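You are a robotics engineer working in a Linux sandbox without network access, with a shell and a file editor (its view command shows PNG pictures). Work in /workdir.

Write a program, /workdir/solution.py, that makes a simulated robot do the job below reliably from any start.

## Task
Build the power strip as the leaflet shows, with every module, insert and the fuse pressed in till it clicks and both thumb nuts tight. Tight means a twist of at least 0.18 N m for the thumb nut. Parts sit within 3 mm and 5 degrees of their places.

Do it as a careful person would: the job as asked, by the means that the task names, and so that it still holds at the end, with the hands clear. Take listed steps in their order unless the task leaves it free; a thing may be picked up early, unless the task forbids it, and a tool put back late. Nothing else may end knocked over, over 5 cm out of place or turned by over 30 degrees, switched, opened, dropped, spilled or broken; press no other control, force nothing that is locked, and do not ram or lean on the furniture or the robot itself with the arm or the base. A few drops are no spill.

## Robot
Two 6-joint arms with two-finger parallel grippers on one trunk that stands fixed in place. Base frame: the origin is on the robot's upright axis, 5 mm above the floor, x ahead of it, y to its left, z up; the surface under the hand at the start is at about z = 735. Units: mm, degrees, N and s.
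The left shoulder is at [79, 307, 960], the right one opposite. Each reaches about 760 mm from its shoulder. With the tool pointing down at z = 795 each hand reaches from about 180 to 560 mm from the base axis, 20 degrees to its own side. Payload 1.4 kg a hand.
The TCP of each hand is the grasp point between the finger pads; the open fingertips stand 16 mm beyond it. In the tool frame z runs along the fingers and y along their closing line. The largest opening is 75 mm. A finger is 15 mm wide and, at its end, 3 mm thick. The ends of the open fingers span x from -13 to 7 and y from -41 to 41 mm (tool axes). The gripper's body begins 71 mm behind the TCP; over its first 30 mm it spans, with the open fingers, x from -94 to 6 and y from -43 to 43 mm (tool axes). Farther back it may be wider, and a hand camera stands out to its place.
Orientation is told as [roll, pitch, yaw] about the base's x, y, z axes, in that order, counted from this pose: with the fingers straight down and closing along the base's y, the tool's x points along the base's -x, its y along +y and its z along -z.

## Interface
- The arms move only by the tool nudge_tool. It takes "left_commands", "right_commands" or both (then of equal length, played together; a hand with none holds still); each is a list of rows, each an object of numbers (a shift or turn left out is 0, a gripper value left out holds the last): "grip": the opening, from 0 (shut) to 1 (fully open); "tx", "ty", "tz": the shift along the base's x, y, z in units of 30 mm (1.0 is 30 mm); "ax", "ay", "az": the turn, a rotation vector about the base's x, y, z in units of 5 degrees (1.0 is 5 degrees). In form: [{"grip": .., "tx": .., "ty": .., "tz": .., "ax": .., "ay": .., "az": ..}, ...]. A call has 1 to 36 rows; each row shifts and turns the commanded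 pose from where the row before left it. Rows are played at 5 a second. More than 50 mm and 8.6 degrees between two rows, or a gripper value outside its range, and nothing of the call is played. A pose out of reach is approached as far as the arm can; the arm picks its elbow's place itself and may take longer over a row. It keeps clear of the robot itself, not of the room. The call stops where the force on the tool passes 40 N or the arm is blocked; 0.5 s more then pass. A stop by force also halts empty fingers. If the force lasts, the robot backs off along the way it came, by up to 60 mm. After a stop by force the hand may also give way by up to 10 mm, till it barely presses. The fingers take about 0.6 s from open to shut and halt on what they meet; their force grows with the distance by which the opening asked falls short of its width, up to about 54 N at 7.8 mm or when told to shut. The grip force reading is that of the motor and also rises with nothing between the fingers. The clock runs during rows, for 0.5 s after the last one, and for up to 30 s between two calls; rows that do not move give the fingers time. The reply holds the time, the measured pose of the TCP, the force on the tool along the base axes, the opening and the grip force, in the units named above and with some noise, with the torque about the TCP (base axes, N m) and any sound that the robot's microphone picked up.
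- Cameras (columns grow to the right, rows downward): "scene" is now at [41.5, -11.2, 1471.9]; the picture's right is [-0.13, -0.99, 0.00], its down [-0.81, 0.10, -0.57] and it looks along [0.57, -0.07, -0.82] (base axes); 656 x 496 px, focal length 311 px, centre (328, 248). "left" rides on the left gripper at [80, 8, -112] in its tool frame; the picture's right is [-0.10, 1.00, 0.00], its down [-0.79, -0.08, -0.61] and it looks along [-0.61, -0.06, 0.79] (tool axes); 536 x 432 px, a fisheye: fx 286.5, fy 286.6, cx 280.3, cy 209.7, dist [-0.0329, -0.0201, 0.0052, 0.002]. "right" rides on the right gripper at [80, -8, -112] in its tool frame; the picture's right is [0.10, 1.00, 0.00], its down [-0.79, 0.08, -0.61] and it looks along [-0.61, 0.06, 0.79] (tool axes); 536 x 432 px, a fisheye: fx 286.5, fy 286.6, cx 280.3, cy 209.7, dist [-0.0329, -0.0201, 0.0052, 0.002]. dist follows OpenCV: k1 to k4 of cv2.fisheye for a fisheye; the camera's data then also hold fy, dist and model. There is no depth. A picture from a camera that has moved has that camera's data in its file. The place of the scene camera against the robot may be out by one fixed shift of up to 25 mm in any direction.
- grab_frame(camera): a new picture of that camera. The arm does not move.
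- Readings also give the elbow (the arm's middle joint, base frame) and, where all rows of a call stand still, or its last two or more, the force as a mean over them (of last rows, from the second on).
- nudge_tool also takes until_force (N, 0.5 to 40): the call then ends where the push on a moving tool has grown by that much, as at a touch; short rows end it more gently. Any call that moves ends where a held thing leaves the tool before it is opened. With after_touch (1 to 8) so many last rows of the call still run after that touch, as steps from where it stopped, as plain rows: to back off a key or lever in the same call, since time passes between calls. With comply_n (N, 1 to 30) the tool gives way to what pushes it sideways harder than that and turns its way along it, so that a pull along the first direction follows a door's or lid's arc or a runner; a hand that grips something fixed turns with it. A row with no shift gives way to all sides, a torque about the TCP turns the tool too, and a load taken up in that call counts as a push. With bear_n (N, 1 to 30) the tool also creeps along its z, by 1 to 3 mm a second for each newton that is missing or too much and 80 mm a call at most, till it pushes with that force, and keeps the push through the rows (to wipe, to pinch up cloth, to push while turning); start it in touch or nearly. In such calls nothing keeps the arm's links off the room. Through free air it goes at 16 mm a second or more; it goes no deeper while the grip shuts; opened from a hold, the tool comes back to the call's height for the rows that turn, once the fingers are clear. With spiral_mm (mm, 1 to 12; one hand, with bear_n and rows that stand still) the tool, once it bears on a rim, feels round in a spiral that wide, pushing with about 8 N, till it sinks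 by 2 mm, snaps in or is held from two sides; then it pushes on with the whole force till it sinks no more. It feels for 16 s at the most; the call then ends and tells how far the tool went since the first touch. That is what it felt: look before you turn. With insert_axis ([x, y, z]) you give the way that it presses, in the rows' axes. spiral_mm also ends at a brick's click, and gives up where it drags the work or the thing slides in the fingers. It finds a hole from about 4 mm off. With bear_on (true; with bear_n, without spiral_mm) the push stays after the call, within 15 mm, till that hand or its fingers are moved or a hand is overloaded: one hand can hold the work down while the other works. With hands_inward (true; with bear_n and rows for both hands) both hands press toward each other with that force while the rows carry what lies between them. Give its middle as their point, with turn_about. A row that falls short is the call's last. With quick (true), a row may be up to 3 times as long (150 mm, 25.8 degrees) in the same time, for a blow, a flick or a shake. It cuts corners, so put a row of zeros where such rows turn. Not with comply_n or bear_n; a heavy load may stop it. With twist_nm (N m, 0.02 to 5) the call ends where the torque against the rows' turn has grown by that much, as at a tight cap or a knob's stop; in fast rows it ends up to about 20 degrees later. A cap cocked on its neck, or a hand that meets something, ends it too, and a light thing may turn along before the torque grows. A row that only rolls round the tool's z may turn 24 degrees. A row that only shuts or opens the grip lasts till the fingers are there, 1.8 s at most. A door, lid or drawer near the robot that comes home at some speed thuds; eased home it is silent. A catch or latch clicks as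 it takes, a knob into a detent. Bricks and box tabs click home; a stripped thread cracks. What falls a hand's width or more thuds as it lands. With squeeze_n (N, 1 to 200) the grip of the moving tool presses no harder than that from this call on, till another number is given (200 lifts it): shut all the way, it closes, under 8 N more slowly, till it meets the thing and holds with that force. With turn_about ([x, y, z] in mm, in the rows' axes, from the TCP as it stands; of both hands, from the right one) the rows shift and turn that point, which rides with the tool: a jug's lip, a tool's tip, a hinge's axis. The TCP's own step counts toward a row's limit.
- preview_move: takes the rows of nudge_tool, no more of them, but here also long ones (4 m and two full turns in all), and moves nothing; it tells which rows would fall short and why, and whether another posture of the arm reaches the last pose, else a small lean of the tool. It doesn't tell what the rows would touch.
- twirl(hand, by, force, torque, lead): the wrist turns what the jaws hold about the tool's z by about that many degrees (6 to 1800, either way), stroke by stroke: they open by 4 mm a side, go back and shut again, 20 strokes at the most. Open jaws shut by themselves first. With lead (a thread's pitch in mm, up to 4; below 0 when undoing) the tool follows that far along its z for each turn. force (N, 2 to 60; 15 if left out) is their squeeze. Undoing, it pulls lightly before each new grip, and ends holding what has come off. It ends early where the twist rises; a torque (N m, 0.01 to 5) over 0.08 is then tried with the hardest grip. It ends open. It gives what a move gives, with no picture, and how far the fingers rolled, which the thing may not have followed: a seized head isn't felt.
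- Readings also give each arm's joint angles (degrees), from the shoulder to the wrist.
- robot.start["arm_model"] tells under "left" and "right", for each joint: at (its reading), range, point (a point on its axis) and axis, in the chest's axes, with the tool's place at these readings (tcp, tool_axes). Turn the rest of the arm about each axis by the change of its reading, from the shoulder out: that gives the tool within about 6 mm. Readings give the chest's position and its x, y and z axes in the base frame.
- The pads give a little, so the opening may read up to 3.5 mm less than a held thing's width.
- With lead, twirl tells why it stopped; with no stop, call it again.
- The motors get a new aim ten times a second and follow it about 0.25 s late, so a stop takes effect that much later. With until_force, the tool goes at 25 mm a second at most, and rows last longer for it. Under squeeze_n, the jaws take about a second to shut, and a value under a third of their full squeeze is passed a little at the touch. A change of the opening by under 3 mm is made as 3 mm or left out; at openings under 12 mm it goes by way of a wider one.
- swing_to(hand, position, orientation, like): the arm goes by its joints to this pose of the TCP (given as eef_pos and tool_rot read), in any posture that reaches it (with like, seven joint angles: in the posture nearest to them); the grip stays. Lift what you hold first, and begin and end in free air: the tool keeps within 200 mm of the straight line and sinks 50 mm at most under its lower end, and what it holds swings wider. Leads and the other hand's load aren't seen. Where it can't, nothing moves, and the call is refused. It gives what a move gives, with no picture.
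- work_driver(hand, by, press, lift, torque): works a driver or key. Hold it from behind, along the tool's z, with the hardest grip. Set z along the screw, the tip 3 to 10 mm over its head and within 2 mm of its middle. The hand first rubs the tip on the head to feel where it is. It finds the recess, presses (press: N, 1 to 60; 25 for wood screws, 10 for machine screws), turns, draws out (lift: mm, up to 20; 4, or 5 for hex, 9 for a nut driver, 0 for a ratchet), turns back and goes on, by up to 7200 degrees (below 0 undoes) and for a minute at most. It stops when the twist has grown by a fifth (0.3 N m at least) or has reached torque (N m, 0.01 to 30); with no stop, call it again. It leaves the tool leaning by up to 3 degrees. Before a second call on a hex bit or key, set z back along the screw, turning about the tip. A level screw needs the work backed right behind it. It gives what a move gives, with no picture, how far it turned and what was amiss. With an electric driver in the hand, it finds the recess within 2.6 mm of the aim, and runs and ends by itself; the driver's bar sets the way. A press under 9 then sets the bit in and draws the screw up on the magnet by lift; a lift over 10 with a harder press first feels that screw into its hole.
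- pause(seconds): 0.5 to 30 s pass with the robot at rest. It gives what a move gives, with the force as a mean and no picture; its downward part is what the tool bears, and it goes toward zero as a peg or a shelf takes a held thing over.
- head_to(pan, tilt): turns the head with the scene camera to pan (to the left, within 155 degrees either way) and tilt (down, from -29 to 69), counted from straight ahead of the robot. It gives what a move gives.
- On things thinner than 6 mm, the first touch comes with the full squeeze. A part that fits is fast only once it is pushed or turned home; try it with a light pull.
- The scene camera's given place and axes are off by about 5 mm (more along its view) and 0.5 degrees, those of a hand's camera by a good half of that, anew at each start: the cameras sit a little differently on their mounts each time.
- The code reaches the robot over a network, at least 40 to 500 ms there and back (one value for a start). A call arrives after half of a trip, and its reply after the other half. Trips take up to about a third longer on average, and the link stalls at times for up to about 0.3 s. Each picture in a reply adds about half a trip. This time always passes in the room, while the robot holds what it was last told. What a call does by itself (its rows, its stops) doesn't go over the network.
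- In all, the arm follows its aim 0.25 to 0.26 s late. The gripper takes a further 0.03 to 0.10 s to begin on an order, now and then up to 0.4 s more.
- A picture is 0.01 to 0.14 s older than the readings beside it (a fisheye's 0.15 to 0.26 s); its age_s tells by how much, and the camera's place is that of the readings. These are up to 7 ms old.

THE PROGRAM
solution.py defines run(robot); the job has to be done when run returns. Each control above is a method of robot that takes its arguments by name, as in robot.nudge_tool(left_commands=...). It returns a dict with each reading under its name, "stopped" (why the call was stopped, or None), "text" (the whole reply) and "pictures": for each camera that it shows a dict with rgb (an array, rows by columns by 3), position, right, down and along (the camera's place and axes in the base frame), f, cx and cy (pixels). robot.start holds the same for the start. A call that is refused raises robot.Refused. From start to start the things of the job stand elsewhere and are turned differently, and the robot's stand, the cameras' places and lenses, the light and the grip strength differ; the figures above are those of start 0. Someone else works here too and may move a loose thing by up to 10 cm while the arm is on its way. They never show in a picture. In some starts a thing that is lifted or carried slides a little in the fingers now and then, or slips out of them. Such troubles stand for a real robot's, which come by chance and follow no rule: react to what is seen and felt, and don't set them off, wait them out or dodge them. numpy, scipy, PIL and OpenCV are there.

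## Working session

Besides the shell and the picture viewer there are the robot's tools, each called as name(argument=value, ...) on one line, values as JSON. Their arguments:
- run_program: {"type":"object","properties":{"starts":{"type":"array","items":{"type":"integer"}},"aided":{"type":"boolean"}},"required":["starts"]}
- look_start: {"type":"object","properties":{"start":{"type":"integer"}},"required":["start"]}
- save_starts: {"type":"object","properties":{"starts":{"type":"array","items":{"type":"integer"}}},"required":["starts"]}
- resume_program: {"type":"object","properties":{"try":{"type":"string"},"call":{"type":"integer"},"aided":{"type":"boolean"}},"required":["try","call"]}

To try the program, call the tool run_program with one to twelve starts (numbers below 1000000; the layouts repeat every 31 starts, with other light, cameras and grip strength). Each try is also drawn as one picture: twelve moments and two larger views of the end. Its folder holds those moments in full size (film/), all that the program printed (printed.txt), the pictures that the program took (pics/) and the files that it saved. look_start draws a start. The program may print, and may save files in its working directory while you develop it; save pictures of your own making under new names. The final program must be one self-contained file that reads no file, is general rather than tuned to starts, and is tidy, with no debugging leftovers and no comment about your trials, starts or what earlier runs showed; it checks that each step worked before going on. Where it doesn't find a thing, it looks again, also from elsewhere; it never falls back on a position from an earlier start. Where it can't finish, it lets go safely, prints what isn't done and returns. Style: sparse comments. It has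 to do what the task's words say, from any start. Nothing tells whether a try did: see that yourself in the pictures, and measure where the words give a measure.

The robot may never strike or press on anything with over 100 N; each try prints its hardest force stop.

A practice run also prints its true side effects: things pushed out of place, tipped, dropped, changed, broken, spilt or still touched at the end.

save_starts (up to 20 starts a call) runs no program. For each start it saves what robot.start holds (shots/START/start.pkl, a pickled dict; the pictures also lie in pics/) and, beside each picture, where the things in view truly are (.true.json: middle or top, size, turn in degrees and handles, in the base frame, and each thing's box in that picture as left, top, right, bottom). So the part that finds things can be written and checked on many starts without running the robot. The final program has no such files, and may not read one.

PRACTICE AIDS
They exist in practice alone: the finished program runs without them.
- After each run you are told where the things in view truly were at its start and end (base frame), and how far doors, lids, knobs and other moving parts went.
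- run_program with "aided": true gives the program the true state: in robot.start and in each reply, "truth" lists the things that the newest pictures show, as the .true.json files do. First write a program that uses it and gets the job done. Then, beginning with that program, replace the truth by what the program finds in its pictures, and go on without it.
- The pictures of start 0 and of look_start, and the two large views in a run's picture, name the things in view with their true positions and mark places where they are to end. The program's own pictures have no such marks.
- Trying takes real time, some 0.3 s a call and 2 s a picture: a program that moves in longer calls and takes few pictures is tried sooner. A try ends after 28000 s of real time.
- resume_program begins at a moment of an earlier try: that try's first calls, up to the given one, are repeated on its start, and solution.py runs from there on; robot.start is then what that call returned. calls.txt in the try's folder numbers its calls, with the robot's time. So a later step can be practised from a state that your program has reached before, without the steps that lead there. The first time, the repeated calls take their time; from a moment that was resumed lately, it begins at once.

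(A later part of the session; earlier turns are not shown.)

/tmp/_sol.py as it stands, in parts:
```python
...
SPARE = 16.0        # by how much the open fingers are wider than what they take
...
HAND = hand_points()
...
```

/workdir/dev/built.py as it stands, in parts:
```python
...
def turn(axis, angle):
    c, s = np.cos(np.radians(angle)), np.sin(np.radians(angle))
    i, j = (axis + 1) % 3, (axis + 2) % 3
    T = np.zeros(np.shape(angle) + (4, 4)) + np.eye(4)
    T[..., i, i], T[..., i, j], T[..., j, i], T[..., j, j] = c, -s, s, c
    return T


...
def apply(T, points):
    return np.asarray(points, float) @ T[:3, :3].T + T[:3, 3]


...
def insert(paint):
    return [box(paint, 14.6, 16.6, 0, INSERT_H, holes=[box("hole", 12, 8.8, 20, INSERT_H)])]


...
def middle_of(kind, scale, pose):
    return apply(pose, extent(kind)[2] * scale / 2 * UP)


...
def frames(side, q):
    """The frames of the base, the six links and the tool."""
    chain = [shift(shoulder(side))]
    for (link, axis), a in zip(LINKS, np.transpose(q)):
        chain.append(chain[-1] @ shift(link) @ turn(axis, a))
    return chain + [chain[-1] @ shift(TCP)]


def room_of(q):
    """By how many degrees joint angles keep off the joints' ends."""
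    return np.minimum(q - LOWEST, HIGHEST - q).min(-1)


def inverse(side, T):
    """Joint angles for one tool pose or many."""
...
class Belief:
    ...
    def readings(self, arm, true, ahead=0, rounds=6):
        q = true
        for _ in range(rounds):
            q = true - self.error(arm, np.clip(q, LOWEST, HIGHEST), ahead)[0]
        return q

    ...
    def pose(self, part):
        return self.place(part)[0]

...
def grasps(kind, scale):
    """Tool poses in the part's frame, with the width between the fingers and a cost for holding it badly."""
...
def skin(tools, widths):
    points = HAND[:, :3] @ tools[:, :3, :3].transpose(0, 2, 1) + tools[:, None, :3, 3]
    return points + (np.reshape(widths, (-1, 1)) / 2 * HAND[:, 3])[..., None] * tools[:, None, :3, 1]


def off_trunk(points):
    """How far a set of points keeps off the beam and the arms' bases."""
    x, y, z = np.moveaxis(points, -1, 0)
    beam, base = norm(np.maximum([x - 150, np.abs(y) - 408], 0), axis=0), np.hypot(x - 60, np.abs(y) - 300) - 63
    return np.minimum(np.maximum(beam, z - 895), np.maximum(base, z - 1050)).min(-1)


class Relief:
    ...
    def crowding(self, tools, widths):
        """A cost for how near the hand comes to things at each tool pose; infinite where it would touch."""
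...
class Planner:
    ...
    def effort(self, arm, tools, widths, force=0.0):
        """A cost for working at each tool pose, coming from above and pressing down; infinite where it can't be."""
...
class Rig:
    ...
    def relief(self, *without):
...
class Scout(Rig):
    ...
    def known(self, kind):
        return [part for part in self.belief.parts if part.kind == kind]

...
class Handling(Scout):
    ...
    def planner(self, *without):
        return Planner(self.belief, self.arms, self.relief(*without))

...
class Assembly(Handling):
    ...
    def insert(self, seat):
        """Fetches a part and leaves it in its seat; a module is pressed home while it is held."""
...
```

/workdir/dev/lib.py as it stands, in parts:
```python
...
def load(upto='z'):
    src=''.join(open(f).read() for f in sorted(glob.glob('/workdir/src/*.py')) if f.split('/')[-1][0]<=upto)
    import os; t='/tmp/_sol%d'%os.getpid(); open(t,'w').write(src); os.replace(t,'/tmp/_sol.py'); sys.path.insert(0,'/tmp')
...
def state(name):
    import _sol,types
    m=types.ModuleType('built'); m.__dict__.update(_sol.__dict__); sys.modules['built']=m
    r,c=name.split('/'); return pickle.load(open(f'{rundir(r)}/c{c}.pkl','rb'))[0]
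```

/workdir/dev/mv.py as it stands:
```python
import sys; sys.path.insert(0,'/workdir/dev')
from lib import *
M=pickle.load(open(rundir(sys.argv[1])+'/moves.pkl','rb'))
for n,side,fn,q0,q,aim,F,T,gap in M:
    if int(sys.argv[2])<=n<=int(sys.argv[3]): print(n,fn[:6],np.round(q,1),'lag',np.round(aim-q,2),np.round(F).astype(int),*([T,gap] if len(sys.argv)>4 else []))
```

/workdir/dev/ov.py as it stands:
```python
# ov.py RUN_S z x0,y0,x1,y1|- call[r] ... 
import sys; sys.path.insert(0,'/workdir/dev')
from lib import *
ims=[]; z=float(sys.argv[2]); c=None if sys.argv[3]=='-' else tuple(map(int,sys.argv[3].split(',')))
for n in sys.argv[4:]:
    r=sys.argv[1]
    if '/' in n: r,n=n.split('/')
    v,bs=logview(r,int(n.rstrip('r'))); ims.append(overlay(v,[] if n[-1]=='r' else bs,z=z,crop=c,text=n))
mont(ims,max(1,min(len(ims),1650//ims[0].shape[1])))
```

```bash
cd /workdir && export OMP_NUM_THREADS=1 && python3 - <<'E'
import sys,re; sys.path.insert(0,'/workdir/dev')
from lib import *
out=pickle.load(open('runs/054_start26/pv.pkl','rb'))
rows={}
for k,(gap,A,t) in enumerate(out):
    m=re.search(r"short: row 13 \(row 13: the arm would meet the robot's body; short by ([\d.]+) mm and ([\d.]+)",t)
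    if not m: continue
    T=A.copy(); T[0,3]=130+float(m[1])
    S=skin(T[None],np.array([gap-SPARE]))[0]; d=off_trunk(S[:,None]); i=d.argmin()
    rows.setdefault(k%110,[]).append('%d: %5.1f %s'%(gap,d[i],HAND[i,:3].round().astype(int))+(' %s'%S[i].round().astype(int) if gap==0 else ''))
for k,r in rows.items(): print(k,' | '.join(r))
E
```

```text
0 75:  18.5 [ 7 10 16] | 30:  18.5 [ 7 10 16] | 0:   8.9 [ 7  0 16] [159 383 786]
4 75:   8.7 [ 7 10 16] | 30:   9.8 [ 7 10 16] | 0:   6.9 [ 7  0 16] [157 337 776]
5 75:   0.0 [-94  38 -50] | 30:   0.0 [-94  38 -63] | 0:   0.3 [-94  40 -63] [150 408 755]
7 75:   5.4 [-59 -34 -42] | 30:   5.6 [-59 -34 -42] | 0:   1.5 [-26 -40 -63] [151 173 892]
8 75:  19.1 [ 7 10 16] | 30:  18.6 [ 7 10 16] | 0:  13.0 [ 7  0 16] [163 201 808]
9 75:  19.7 [-60  38 -50] | 30:  19.5 [-60  38 -50] | 0:  21.9 [-60  40 -63] [165 424 830]
11 75:   8.1 [-94 -38 -63] | 30:  11.6 [-94 -38 -63] | 0:  15.8 [-94 -40 -63] [166 233 829]
12 75:   4.1 [-94  38 -63] | 30:   5.5 [-94  38 -63] | 0:   7.9 [ -44   50 -166] [154 415 827]
14 75:   8.4 [-94 -38 -50] | 30:  11.0 [-94 -38 -50] | 0:  15.5 [-94 -40 -63] [166 208 825]
15 75:   0.0 [ 7 10 16] | 30:   3.9 [ 7 10 16] | 0:   5.2 [ 7  0 16] [155 316 772]
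16 75:   9.9 [-94  38 -50] | 30:   8.1 [-94  38 -50] | 0:  10.2 [-94  40 -63] [160 353 838]
18 75:  18.3 [  7 -10  16] | 30:  19.1 [  7 -11  13] | 0:  18.3 [7 0 9] [166 417 814]
19 75:  10.4 [  99  -20 -120] | 30:  10.4 [  99  -20 -120] | 0:  10.4 [  99  -20 -120] [160 208 859]
20 75:   7.2 [-77  38 -63] | 30:  16.7 [-44  45 -90] | 0:  16.7 [-44  45 -90] [163 419 810]
23 75:   0.0 [ 7  5 16] | 30:   0.0 [  86  -20 -106] | 0:   0.0 [  86  -20 -106] [134 386 886]
24 75:  13.2 [  99  -20 -120] | 30:  13.2 [  99  -20 -120] | 0:  13.2 [  99  -20 -120] [163 410 860]
26 75:   2.4 [  99  -20 -120] | 30:   0.0 [  86  -20 -106] | 0:   0.0 [  86  -20 -106] [136 380 862]
27 75:   2.5 [  7 -10  16] | 30:   2.3 [  7 -10  16] | 0:   1.2 [ 7  0 16] [151 354 767]
30 75:  14.2 [-77  38 -50] | 30:  19.0 [-60  38 -50] | 0:  12.1 [-60  40 -63] [161 413 856]
31 75:   7.8 [-94  38 -63] | 30:   8.6 [-94  38 -63] | 0:  12.7 [-94  40 -63] [163 391 845]
32 75:  11.8 [  7  38 -50] | 30:  11.0 [  7  38 -50] | 0:   6.1 [  7  40 -63] [156 221 868]
33 75:  13.9 [  99  -20 -120] | 30:  13.9 [  99  -20 -120] | 0:  13.9 [  99  -20 -120] [164 407 855]
34 75:   3.2 [  7  38 -63] | 30:   5.6 [  7  38 -63] | 0:   0.0 [  7  40 -63] [147 312 879]
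35 75:   3.6 [  7 -38 -63] | 30:   5.0 [  86  -20 -106] | 0:   0.3 [  7 -40 -63] [150 338 878]
37 75:  13.0 [  7 -38 -50] | 30:   2.6 [  99  -20 -120] | 0:  -2.9 [  99  -20 -120] [114 326 928]
38 75:   0.0 [  86  -20 -106] | 30:   0.0 [  86  -20 -106] | 0:   0.0 [  86  -20 -106] [118 133 889]
39 75:  15.8 [-27  38 -63] | 30:  22.4 [-27  38 -63] | 0:  23.4 [ -21   23 -125] [173 409 893]
40 75:  13.0 [  7 -38 -50] | 30:  13.0 [  7 -38 -50] | 0:   8.8 [  7 -40 -63] [159 302 859]
41 75: -21.7 [  99  -20 -120] | 30: -22.6 [  99  -20 -120] | 0: -23.4 [  99  -20 -120] [ 93 322 899]
43 75:   2.2 [-94 -38 -50] | 30:   4.0 [-94 -38 -50] | 0:   0.0 [-94 -40 -63] [150 128 878]
45 75:   4.7 [-94  38 -50] | 30:  19.8 [-94  38 -50] | 0:  22.7 [-94  40 -63] [148 431 863]
48 75:   0.0 [-75 -34 -42] | 30:   0.0 [-75 -34 -42] | 0:   0.0 [-75 -34 -42] [147 231 878]
49 75:  11.9 [  -9   35 -166] | 30:   0.0 [  -9   35 -166] | 0:   0.0 [  -9   35 -166] [149 393 892]
50 75:   9.2 [-94 -38 -50] | 30:   8.6 [-94 -38 -50] | 0:   9.4 [-44 -45 -90] [159 185 880]
54 75:  20.1 [-75  34 -42] | 30:  20.5 [-60  38 -50] | 0:  22.2 [-60  40 -63] [168 421 856]
56 75:  17.8 [ 7 10 16] | 30:  14.2 [ 7 10 16] | 0:   4.4 [ 7  0 16] [154 338 775]
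57 75:  11.6 [  7 -38 -63] | 30:   8.6 [  86  -20 -106] | 0:   8.6 [  86  -20 -106] [145 341 904]
59 75:   4.8 [  7 -38 -50] | 30:   6.8 [  7 -38 -50] | 0:  -5.9 [  99  -20 -120] [116 289 934]
63 75:  18.7 [  7 -10  16] | 30:  16.2 [  7 -10  16] | 0:   6.4 [ 7  0 16] [156 235 781]
64 75:  15.6 [-60  38 -50] | 30:  14.8 [-44  38 -50] | 0:   8.2 [-60  40 -63] [158 411 896]
66 75:  11.7 [  7  38 -50] | 30:  12.5 [  7  38 -50] | 0:   5.7 [  7  40 -63] [156 370 863]
67 75:  13.9 [  7  38 -50] | 30:  14.9 [  7  38 -50] | 0:   8.3 [  7  40 -63] [158 360 864]
68 75: -17.8 [  99  -20 -120] | 30: -17.8 [  99  -20 -120] | 0: -17.8 [  99  -20 -120] [ 96 328 883]
69 75:  -0.8 [  99  -20 -120] | 30:  -5.4 [  99  -20 -120] | 0: -11.7 [  99  -20 -120] [106 323 906]
70 75:   8.7 [  99  -20 -120] | 30:   8.7 [  99  -20 -120] | 0:   8.7 [  99  -20 -120] [159 222 879]
73 75:  -3.2 [  99   20 -120] | 30:  -5.2 [  99   20 -120] | 0:  -5.2 [  99   20 -120] [ 98 256 912]
74 75:   8.5 [-94  38 -50] | 30:   9.9 [-94  38 -50] | 0:  11.8 [-94  40 -63] [162 388 801]
75 75:   3.3 [ 7 10 16] | 30:   0.0 [ 7 10 16] | 0:   0.0 [  7 -10  16] [149 283 753]
76 75:  13.0 [  7 -38 -63] | 30:   7.5 [  -9  -35 -166] | 0:   7.5 [  -9  -35 -166] [145 416 897]
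78 75:   9.2 [-94 -38 -63] | 30:   9.8 [-94 -38 -63] | 0:  11.1 [-94 -40 -63] [161 172 813]
79 75:   4.4 [ 7 10 16] | 30:   2.4 [ 7 10 16] | 0:   1.2 [ 7  0 16] [151 154 760]
82 75:  18.2 [  7 -10  16] | 30:  19.4 [  7 -10  16] | 0:  14.9 [ 7  0 16] [165 397 804]
83 75:   7.3 [  7 -10  16] | 30:   7.8 [  7 -10  16] | 0:   2.0 [  86  -20 -106] [152 270 894]
85 75:   0.0 [-94 -38 -50] | 30:   0.0 [-94 -38 -50] | 0:   0.0 [-94 -38 -50] [137 104 879]
88 75:  16.6 [  99   20 -120] | 30:  16.6 [  99   20 -120] | 0:  16.6 [  99   20 -120] [167 169 850]
90 75:   0.0 [-75 -34 -42] | 30:   0.0 [-56 -29 -34] | 0:   0.0 [-56 -29 -34] [148 159 873]
96 75:   7.0 [  86   20 -106] | 30:   0.0 [  86   20 -106] | 0:   0.0 [  86   20 -106] [139 218 889]
98 75:   0.0 [  0 -10  16] | 30:   0.0 [  7 -10  16] | 0:   0.0 [  7 -10  16] [148 323 756]
99 75:   3.3 [  86   20 -106] | 30:   0.0 [  86   20 -106] | 0:   0.0 [  86   20 -106] [131 270 887]
102 75:  10.5 [-94  38 -50] | 30:   9.9 [-94  38 -50] | 0:  11.4 [-94  40 -63] [161 227 799]
103 75:   2.1 [  86   20 -106] | 30:   2.1 [  86   20 -106] | 0:   2.1 [  86   20 -106] [127 371 897]
105 75:   1.9 [  99  -20 -120] | 30:   1.9 [  99  -20 -120] | 0:   1.9 [  99  -20 -120] [152 293 846]
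106 75:   0.0 [  86   20 -106] | 30:   0.0 [  86   20 -106] | 0:   0.0 [  86   20 -106] [123 117 859]
107 75:   3.4 [  7 -38 -63] | 30:   3.0 [  7 -38 -63] | 0:   0.0 [  7 -40 -63] [147 304 884]
108 75:   6.7 [  7 -10  16] | 30:   0.8 [  7 -10  16] | 0:   0.0 [  7 -10  16] [148 144 750]
```

```bash
cd /workdir && export OMP_NUM_THREADS=1 && cat > /tmp/fitbox.py <<'E'
import sys,re; sys.path.insert(0,'/workdir/dev')
from lib import *
from scipy.optimize import least_squares
out=pickle.load(open('runs/054_start26/pv.pkl','rb'))
D=[]
for k,(gap,A,t) in enumerate(out):
    m=re.search(r"short: row 13 \(row 13: the arm would meet the robot's body; short by ([\d.]+) mm and ([\d.]+)",t)
    if not m: continue
    T=A.copy(); T[0,3]=130+float(m[1]); D.append((k%110,gap,T))
by={}
for k,g,T in D: by.setdefault(k,{})[g]=T
for k,d in by.items():
    if len(d)==3 and d[30][0,3]-d[0][0,3]>1:
        T=d[30]; n=-T[0,:3]  # direction to the beam in tool frame
        print(k,'n',n.round(2),'up',T[2,:3].round(2),'yz',T[1:3,3].round(),[round(d[g][0,3]-abs(n[1])*g/2,1) for g in (75,30,0)])
E
python3 /tmp/fitbox.py
```

```text
0 n [0.13 0.89 0.45] up [ 0.08  0.44 -0.9 ] yz [389. 797.] [np.float64(178.8), np.float64(178.7), np.float64(174.0)]
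4 n [0.86 0.22 0.45] up [ 0.48 -0.08 -0.87] yz [333. 787.] [np.float64(172.6), np.float64(173.6), np.float64(172.0)]
7 n [-0.12 -0.94  0.31] up [-0.61 -0.17 -0.77] yz [147. 820.] [np.float64(173.6), np.float64(173.8), np.float64(173.0)]
8 n [0.49 0.78 0.4 ] up [ 0.72 -0.09 -0.69] yz [209. 815.] [np.float64(180.9), np.float64(180.4), np.float64(179.0)]
9 n [-0.44  0.82  0.36] up [-0.15  0.33 -0.93] yz [388. 749.] [np.float64(202.2), np.float64(196.7), np.float64(201.0)]
16 n [-0.36  0.81  0.46] up [-0.02  0.49 -0.87] yz [268. 762.] [np.float64(194.6), np.float64(192.8), np.float64(197.0)]
18 n [ 0.59 -0.72  0.36] up [ 0.74  0.32 -0.59] yz [413. 817.] [np.float64(180.1), np.float64(179.2), np.float64(179.0)]
23 n [0.8  0.6  0.06] up [ 0.34 -0.35 -0.87] yz [393. 758.] [np.float64(154.4), np.float64(177.0), np.float64(184.0)]
26 n [ 0.6  -0.79  0.08] up [ 0.03 -0.08 -1.  ] yz [321. 752.] [np.float64(188.2), np.float64(188.1), np.float64(195.0)]
27 n [ 0.83 -0.3   0.48] up [ 0.54  0.16 -0.83] yz [356. 778.] [np.float64(166.7), np.float64(166.5), np.float64(167.0)]
30 n [-0.41  0.85  0.34] up [-0.54  0.08 -0.84] yz [417. 767.] [np.float64(201.2), np.float64(200.3), np.float64(198.0)]
32 n [0.34 0.9  0.28] up [ 0.15  0.24 -0.96] yz [209. 797.] [np.float64(177.3), np.float64(176.5), np.float64(177.0)]
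34 n [ 0.43  0.9  -0.03] up [-0.23  0.08 -0.97] yz [316. 817.] [np.float64(185.1), np.float64(187.4), np.float64(188.0)]
35 n [ 0.75 -0.65 -0.14] up [-0.35 -0.22 -0.91] yz [338. 815.] [np.float64(186.8), np.float64(189.3), np.float64(190.0)]
37 n [ 0.74 -0.66  0.1 ] up [ 0.21  0.09 -0.97] yz [303. 792.] [np.float64(183.1), np.float64(185.1), np.float64(189.0)]
38 n [0.94 0.26 0.22] up [ 0.19  0.11 -0.97] yz [183. 771.] [np.float64(174.3), np.float64(173.1), np.float64(171.0)]
40 n [ 0.42 -0.89  0.18] up [ 0.37 -0.02 -0.93] yz [334. 797.] [np.float64(183.6), np.float64(183.6), np.float64(186.0)]
43 n [-0.2  -0.92  0.33] up [-0.25 -0.28 -0.93] yz [195. 785.] [np.float64(182.4), np.float64(184.2), np.float64(185.0)]
45 n [-0.79  0.57  0.21] up [-0.07  0.26 -0.96] yz [394. 785.] [np.float64(235.5), np.float64(241.4), np.float64(232.0)]
48 n [-0.36 -0.9   0.24] up [-0.32 -0.12 -0.94] yz [277. 812.] [np.float64(187.2), np.float64(187.5), np.float64(187.0)]
50 n [-0.04 -0.99  0.1 ] up [-0.35 -0.08 -0.93] yz [192. 777.] [np.float64(187.7), np.float64(187.1), np.float64(197.0)]
54 n [-0.48  0.79  0.39] up [ 0.04  0.46 -0.89] yz [369. 785.] [np.float64(206.5), np.float64(202.2), np.float64(204.0)]
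56 n [0.12 0.86 0.49] up [ 0.12  0.48 -0.87] yz [344. 785.] [np.float64(178.6), np.float64(175.0), np.float64(170.0)]
59 n [ 0.59 -0.8   0.1 ] up [-0.12 -0.21 -0.97] yz [195. 825.] [np.float64(178.0), np.float64(180.0), np.float64(179.0)]
63 n [ 0.27 -0.87  0.42] up [-0.08 -0.46 -0.89] yz [233. 792.] [np.float64(179.5), np.float64(177.0), np.float64(172.0)]
64 n [-0.02  0.94  0.35] up [-0.01  0.35 -0.94] yz [351. 822.] [np.float64(176.9), np.float64(176.0), np.float64(174.0)]
66 n [0.27 0.92 0.28] up [-0.08  0.31 -0.95] yz [378. 792.] [np.float64(177.4), np.float64(178.2), np.float64(177.0)]
67 n [0.34 0.89 0.31] up [ 0.56  0.07 -0.82] yz [317. 805.] [np.float64(177.7), np.float64(178.7), np.float64(177.0)]
69 n [ 0.95 -0.16  0.27] up [ 0.17 -0.47 -0.87] yz [264. 775.] [np.float64(176.0), np.float64(174.6), np.float64(170.0)]
74 n [-0.42  0.86  0.27] up [ 0.31  0.42 -0.85] yz [291. 760.] [np.float64(210.6), np.float64(212.1), np.float64(219.0)]
75 n [0.83 0.25 0.49] up [ 0.46  0.2  -0.87] yz [286. 764.] [np.float64(167.7), np.float64(163.3), np.float64(162.0)]
78 n [-0.76 -0.65 -0.08] up [ 0.04  0.07 -1.  ] yz [201. 757.] [np.float64(254.7), np.float64(255.3), np.float64(263.0)]
79 n [0.81 0.4  0.43] up [ 0.49 -0.05 -0.87] yz [152. 771.] [np.float64(168.0), np.float64(166.0), np.float64(167.0)]
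82 n [ 0.64 -0.59  0.49] up [ 0.59 -0.04 -0.81] yz [395. 813.] [np.float64(182.0), np.float64(183.2), np.float64(182.0)]
83 n [ 0.54 -0.73  0.41] up [ 0.59 -0.03 -0.81] yz [276. 758.] [np.float64(169.5), np.float64(170.0), np.float64(169.0)]
85 n [-0.67 -0.69  0.28] up [-0.59  0.25 -0.77] yz [ 99. 793.] [np.float64(216.2), np.float64(211.7), np.float64(206.0)]
90 n [-0.52 -0.85  0.1 ] up [-0.41  0.14 -0.9 ] yz [176. 823.] [np.float64(196.2), np.float64(193.3), np.float64(192.0)]
99 n [0.75 0.53 0.38] up [ 0.43  0.03 -0.9 ] yz [274. 754.] [np.float64(168.0), np.float64(169.0), np.float64(166.0)]
102 n [-0.12  0.95  0.28] up [ 0.58  0.3  -0.76] yz [111. 794.] [np.float64(186.3), np.float64(185.7), np.float64(193.0)]
103 n [0.74 0.62 0.24] up [ 0.52 -0.32 -0.79] yz [334. 775.] [np.float64(175.6), np.float64(175.7), np.float64(178.0)]
107 n [ 0.78 -0.6  -0.18] up [-0.22  0.01 -0.98] yz [324. 825.] [np.float64(188.4), np.float64(187.9), np.float64(188.0)]
108 n [ 0.73 -0.45  0.52] up [ 0.3  -0.46 -0.83] yz [144. 760.] [np.float64(171.2), np.float64(165.3), np.float64(162.0)]
```

```bash
cd /workdir && export OMP_NUM_THREADS=1 && cat >> /tmp/fitbox.py <<'E'
print('-----')
def boxpts(lo,hi,n=14):
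    P=[]
    for ax in range(3):
        o=[a for a in range(3) if a!=ax]
        for u in (lo[o[0]],hi[o[0]]):
            for v in (lo[o[1]],hi[o[1]]):
                p=np.zeros((n,3)); p[:,ax]=np.linspace(lo[ax],hi[ax],n); p[:,o[0]]=u; p[:,o[1]]=v; P.append(p)
    return np.concatenate(P)
def dist(P,X,Y,Z0,Z1):
    d=np.stack([P[:,0]-X,np.abs(P[:,1])-Y,np.maximum(Z0-P[:,2],P[:,2]-Z1)],1)
    return (norm(np.maximum(d,0),axis=1)+np.minimum(d.max(1),0)).min()
fing=[(k,g,T) for k,g,T in D if len(by[k])==3 and g>0 and by[k][g][0,3]-by[k][{75:30,30:0}[g]][0,3]>1]
def res(p,data=fing):
    x0,x1,y1,z0,z1,Z0,m,a,b=p; r=[]
    F=apply(turn(1,a)@turn(0,b),boxpts((x0,0,z0),(x1,y1,z1),25))
    for k,g,T in data:
        P=np.r_[F+[0,g/2,0],(F+[0,g/2,0])*[1,-1,1]]
        r.append(dist(apply(T,P),150,408,Z0,895)-m)
    return np.array(r)
for Z0 in (760,800,830):
  for a in (0,45):
    s=least_squares(res,[-60,7,30,-63,16,Z0,5,a,0] if not a else [-15,50,30,-100,16,Z0,5,a,0],loss='soft_l1',diff_step=None,x_scale=5); print(s.x.round(1),np.std(s.fun).round(2),np.abs(s.fun).max().round(1),res(s.x,D).min().round(1))
E
python3 /tmp/fitbox.py | sed -n '/-----/,$p'
```

```text
-----
[ -69.2   24.8   26.6 -101.1  -10.3  755.3   -1.4   14.6    9.1] 6.23 21.9 -22.6
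[  -1.9   35.9   32.8 -120.1    4.6  762.7   -4.8   54.     8.6] 5.59 15.9 -15.1
[-71.9   9.9   9.3 -73.8  16.9 793.9  14.4   5.7  17.3] 6.22 26.4 -27.6
[ -24.6   33.7   31.5 -119.1   -2.7  785.4   -4.1   39.2   10.2] 5.85 17.7 -18.2
[-71.7   7.2   5.6 -71.1  18.4 795.5  18.6   5.2  17.5] 6.3 27.7 -28.7
[ -28.9   33.8   33.6 -126.1    1.4  789.2   -8.1   33.    12.4] 5.69 19.1 -15.9
```

```bash
cd /workdir && export OMP_NUM_THREADS=1 && python3 - <<'E'
import sys; sys.path.insert(0,'/workdir/dev')
from lib import *
job=state('53_26/451'); B=job.belief; arm=job.arms[0]
part=job.known('blue insert')[0]; P=B.pose(part); print(P, middle_of(part.kind,B.scale,P))
pl=job.planner(part)
holds,widths,flaws=grasps(part.kind,B.scale)
tools=P@holds; ok=(np.abs(tools[:,2,1])<.6)&(tools[:,2,2]<-.42)
for a in job.arms[:1]:
  for i in np.flatnonzero(ok&(flaws<=0.5)):
    T=tools[i][None]; q=inverse(a.side,T); rd=B.readings(a,q)
    if room_of(q)[0]>-15: print(a.name,'w%.0f'%widths[i],'z',T[0,:3,2].round(2),'x',T[0,:3,0].round(2),'q',rd[0].round(),'crowd',pl.relief.crowding(T,widths[i:i+1]),'trunk',off_trunk(skin(frames(a.side,rd)[-1],widths[i:i+1])).round(),pl.effort(a,T,widths[i:i+1]))
E
```

```text
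[[ -0.    -0.76  -0.64 199.65]
 [  0.     0.64  -0.76 270.62]
 [  1.    -0.    -0.   742.36]
 [  0.     0.     0.     1.  ]] [190.18 259.39 742.36]
left w17 z [ 0.48  0.57 -0.67] x [-0.43 -0.51 -0.74] q [ -66.   22.  158.   26.  -45. -123.] crowd [inf] trunk [0.] [inf]
left w17 z [ 0.43  0.51 -0.74] x [-0.48 -0.57 -0.67] q [ -60.   15.  162.   21.  -42. -112.] crowd [inf] trunk [0.] [inf]
left w17 z [ 0.38  0.45 -0.81] x [-0.52 -0.62 -0.59] q [ -53.    9.  165.   16.  -38. -102.] crowd [inf] trunk [0.] [inf]
left w17 z [ 0.32  0.38 -0.87] x [-0.56 -0.66 -0.5 ] q [-45.   5. 167.  13. -32. -93.] crowd [inf] trunk [0.] [inf]
left w17 z [ 0.26  0.31 -0.91] x [-0.59 -0.7  -0.41] q [-37.   2. 168.  11. -26. -83.] crowd [inf] trunk [0.] [inf]
left w17 z [ 0.2   0.24 -0.95] x [-0.61 -0.73 -0.31] q [-29.   1. 167.  10. -20. -75.] crowd [inf] trunk [0.] [inf]
left w17 z [ 0.13  0.16 -0.98] x [-0.63 -0.75 -0.21] q [-21.   2. 166.  10. -14. -68.] crowd [inf] trunk [0.] [inf]
left w17 z [ 0.07  0.08 -0.99] x [-0.64 -0.76 -0.1 ] q [-14.   4. 164.  11.  -8. -61.] crowd [inf] trunk [0.] [inf]
left w17 z [ 0. -0. -1.] x [-0.64 -0.76 -0.  ] q [ -8.   8. 162.  12.  -3. -55.] crowd [inf] trunk [0.] [inf]
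left w17 z [-0.07 -0.08 -0.99] x [-0.64 -0.76  0.1 ] q [ -2.  13. 158.  15.   2. -49.] crowd [inf] trunk [0.] [inf]
left w17 z [-0.13 -0.16 -0.98] x [-0.63 -0.75  0.21] q [  2.  18. 155.  18.   6. -44.] crowd [inf] trunk [0.] [inf]
left w17 z [-0.2  -0.24 -0.95] x [-0.61 -0.73  0.31] q [  6.  23. 150.  22.   9. -40.] crowd [inf] trunk [0.] [inf]
left w17 z [-0.26 -0.31 -0.91] x [-0.59 -0.7   0.41] q [  9.  29. 146.  26.  12. -36.] crowd [inf] trunk [0.] [inf]
left w17 z [-0.32 -0.38 -0.87] x [-0.56 -0.66  0.5 ] q [ 11.  34. 141.  31.  15. -32.] crowd [inf] trunk [6.] [inf]
left w17 z [-0.38 -0.45 -0.81] x [-0.52 -0.62  0.59] q [ 13.  40. 137.  36.  17. -28.] crowd [inf] trunk [7.] [inf]
left w17 z [-0.43 -0.51 -0.74] x [-0.48 -0.57  0.67] q [ 15.  46. 132.  42.  19. -25.] crowd [inf] trunk [7.] [inf]
left w17 z [-0.48 -0.57 -0.67] x [-0.43 -0.51  0.74] q [ 16.  52. 126.  47.  21. -21.] crowd [inf] trunk [7.] [inf]
left w17 z [-0.52 -0.62 -0.59] x [-0.38 -0.45  0.81] q [ 17.  58. 121.  53.  22. -18.] crowd [inf] trunk [8.] [inf]
left w17 z [-0.56 -0.66 -0.5 ] x [-0.32 -0.38  0.87] q [ 18.  64. 116.  59.  24. -15.] crowd [inf] trunk [9.] [inf]
left w17 z [-0.32 -0.38 -0.87] x [ 0.56  0.66 -0.5 ] q [ -6.  14. 156.  31.  21. 131.] crowd [inf] trunk [0.] [inf]
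left w17 z [-0.26 -0.31 -0.91] x [ 0.59  0.7  -0.41] q [-11.   9. 159.  26.  18. 124.] crowd [inf] trunk [0.] [inf]
left w17 z [-0.2  -0.24 -0.95] x [ 0.61  0.73 -0.31] q [-18.   6. 163.  21.  14. 116.] crowd [inf] trunk [0.] [inf]
left w17 z [-0.13 -0.16 -0.98] x [ 0.63  0.75 -0.21] q [-26.   3. 165.  17.   9. 108.] crowd [inf] trunk [0.] [inf]
left w17 z [-0.07 -0.08 -0.99] x [ 0.64  0.76 -0.1 ] q [-34.   2. 167.  14.   4.  99.] crowd [inf] trunk [0.] [inf]
left w17 z [ 0. -0. -1.] x [0.64 0.76 0.  ] q [-42.   3. 167.  11.  -2.  91.] crowd [inf] trunk [0.] [inf]
left w17 z [ 0.07  0.08 -0.99] x [0.64 0.76 0.1 ] q [-50.   6. 167.  10.  -8.  83.] crowd [inf] trunk [0.] [inf]
left w17 z [ 0.13  0.16 -0.98] x [0.63 0.75 0.21] q [-57.  11. 166.   9. -14.  75.] crowd [inf] trunk [0.] [inf]
left w17 z [ 0.2   0.24 -0.95] x [0.61 0.73 0.31] q [-64.  16. 164.   9. -19.  68.] crowd [inf] trunk [0.] [inf]
left w17 z [ 0.26  0.31 -0.91] x [0.59 0.7  0.41] q [-69.  22. 161.  11. -23.  61.] crowd [inf] trunk [0.] [inf]
left w17 z [ 0.32  0.38 -0.87] x [0.56 0.66 0.5 ] q [-74.  28. 157.  14. -27.  55.] crowd [inf] trunk [0.] [inf]
left w17 z [ 0.38  0.45 -0.81] x [0.52 0.62 0.59] q [-78.  35. 153.  17. -30.  49.] crowd [inf] trunk [0.] [inf]
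left w17 z [ 0.43  0.51 -0.74] x [0.48 0.57 0.67] q [-81.  41. 149.  22. -33.  44.] crowd [inf] trunk [0.] [inf]
left w17 z [ 0.48  0.57 -0.67] x [0.43 0.51 0.74] q [-84.  48. 144.  27. -36.  38.] crowd [inf] trunk [0.] [inf]
left w17 z [ 0.52  0.62 -0.59] x [0.38 0.45 0.81] q [-86.  54. 139.  33. -38.  33.] crowd [inf] trunk [0.] [inf]
left w17 z [ 0.56  0.66 -0.5 ] x [0.32 0.38 0.87] q [-87.  60. 134.  39. -39.  28.] crowd [inf] trunk [0.] [inf]
```

```bash
cd /workdir && export OMP_NUM_THREADS=1 && grep -h "TROUBLE" runs/0{45,51,53}_*/log.txt | sed -E 's/TROUBLE [0-9]+ //; s/[0-9.]+/N/g' | cut -c1-110 | sort | uniq -c | sort -rn | head -50; python3 dev/lg.py 053_22 70 84; python3 dev/mv.py 53_22 72 82; python3 dev/ov.py 53_22 1 - 6 74 76 80
```

```text
     13 the left arm stopped short: stopped in row N (left hand): the held thing left the tool; the commanded pose is 
      8 the data module isn't to be found
      6 the right arm stopped short: stopped in row N (right hand): the held thing left the tool; the commanded pose i
      6 the left arm stopped short: ["row N (row N: the arm would meet the robot's body; short by N mm and N degrees)"
      6 no hand can reach the end block
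      6 no hand can look at [N  N N]
      5 the white module isn't where it should be
      5 the channel isn't where it should be
      4 the red module isn't where it should be
      4 the cover lies otherwise than planned
      3 the fuse module lies otherwise than planned
      3 the fuse module isn't where it should be
      2 the blue insert lies otherwise than planned
      2 the blue insert isn't where it should be
      2 no hand can look at [N N N]
      1 the right arm stopped short: stopped in row N (right hand): the force on the tool passed its limit at N N (the
      1 the right arm stopped short: ["row N (row N: the arm would meet the robot's body; short by N mm and N degrees)
      1 the red module lies otherwise than planned
      1 the red module isn't to be found
      1 the fuse isn't where it should be
      1 the fingers missed the yellow insert
      1 the fingers missed the end block
      1 the fingers missed the blue insert
      1 the end block doesn't sit in its place
      1 the data module isn't where it should be
      1 the data module can't be turned the right way
      1 the cover isn't where it should be
      1 the charger lies otherwise than planned
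      1 the charger doesn't click
      1 no hand can look at [N -N N]
      1 no hand can look at [ N -N  N]

TROUBLE 78 the right arm stopped short: stopped in row 19 (right hand): the force on the tool passed its limit at 42 N
75 cross [-54.   34.   89.6  51.9  20.2 -99.9] lag [-0.43  0.8  -0.85 -0.43  0.43 -0.46] [-1  3  0]
79 cross [-55.1  35.6  82.1  71.1  -0.2   5. ] lag [-0.17  0.72  0.14 -0.17 -0.38 -0.37] [0 0 0]
81 cross [-13.7  39.1  81.   58.9  19.9 -88.6] lag [ 0.14  0.71 -0.32 -0.34  0.4  -0.57] [-2  0  0]
```

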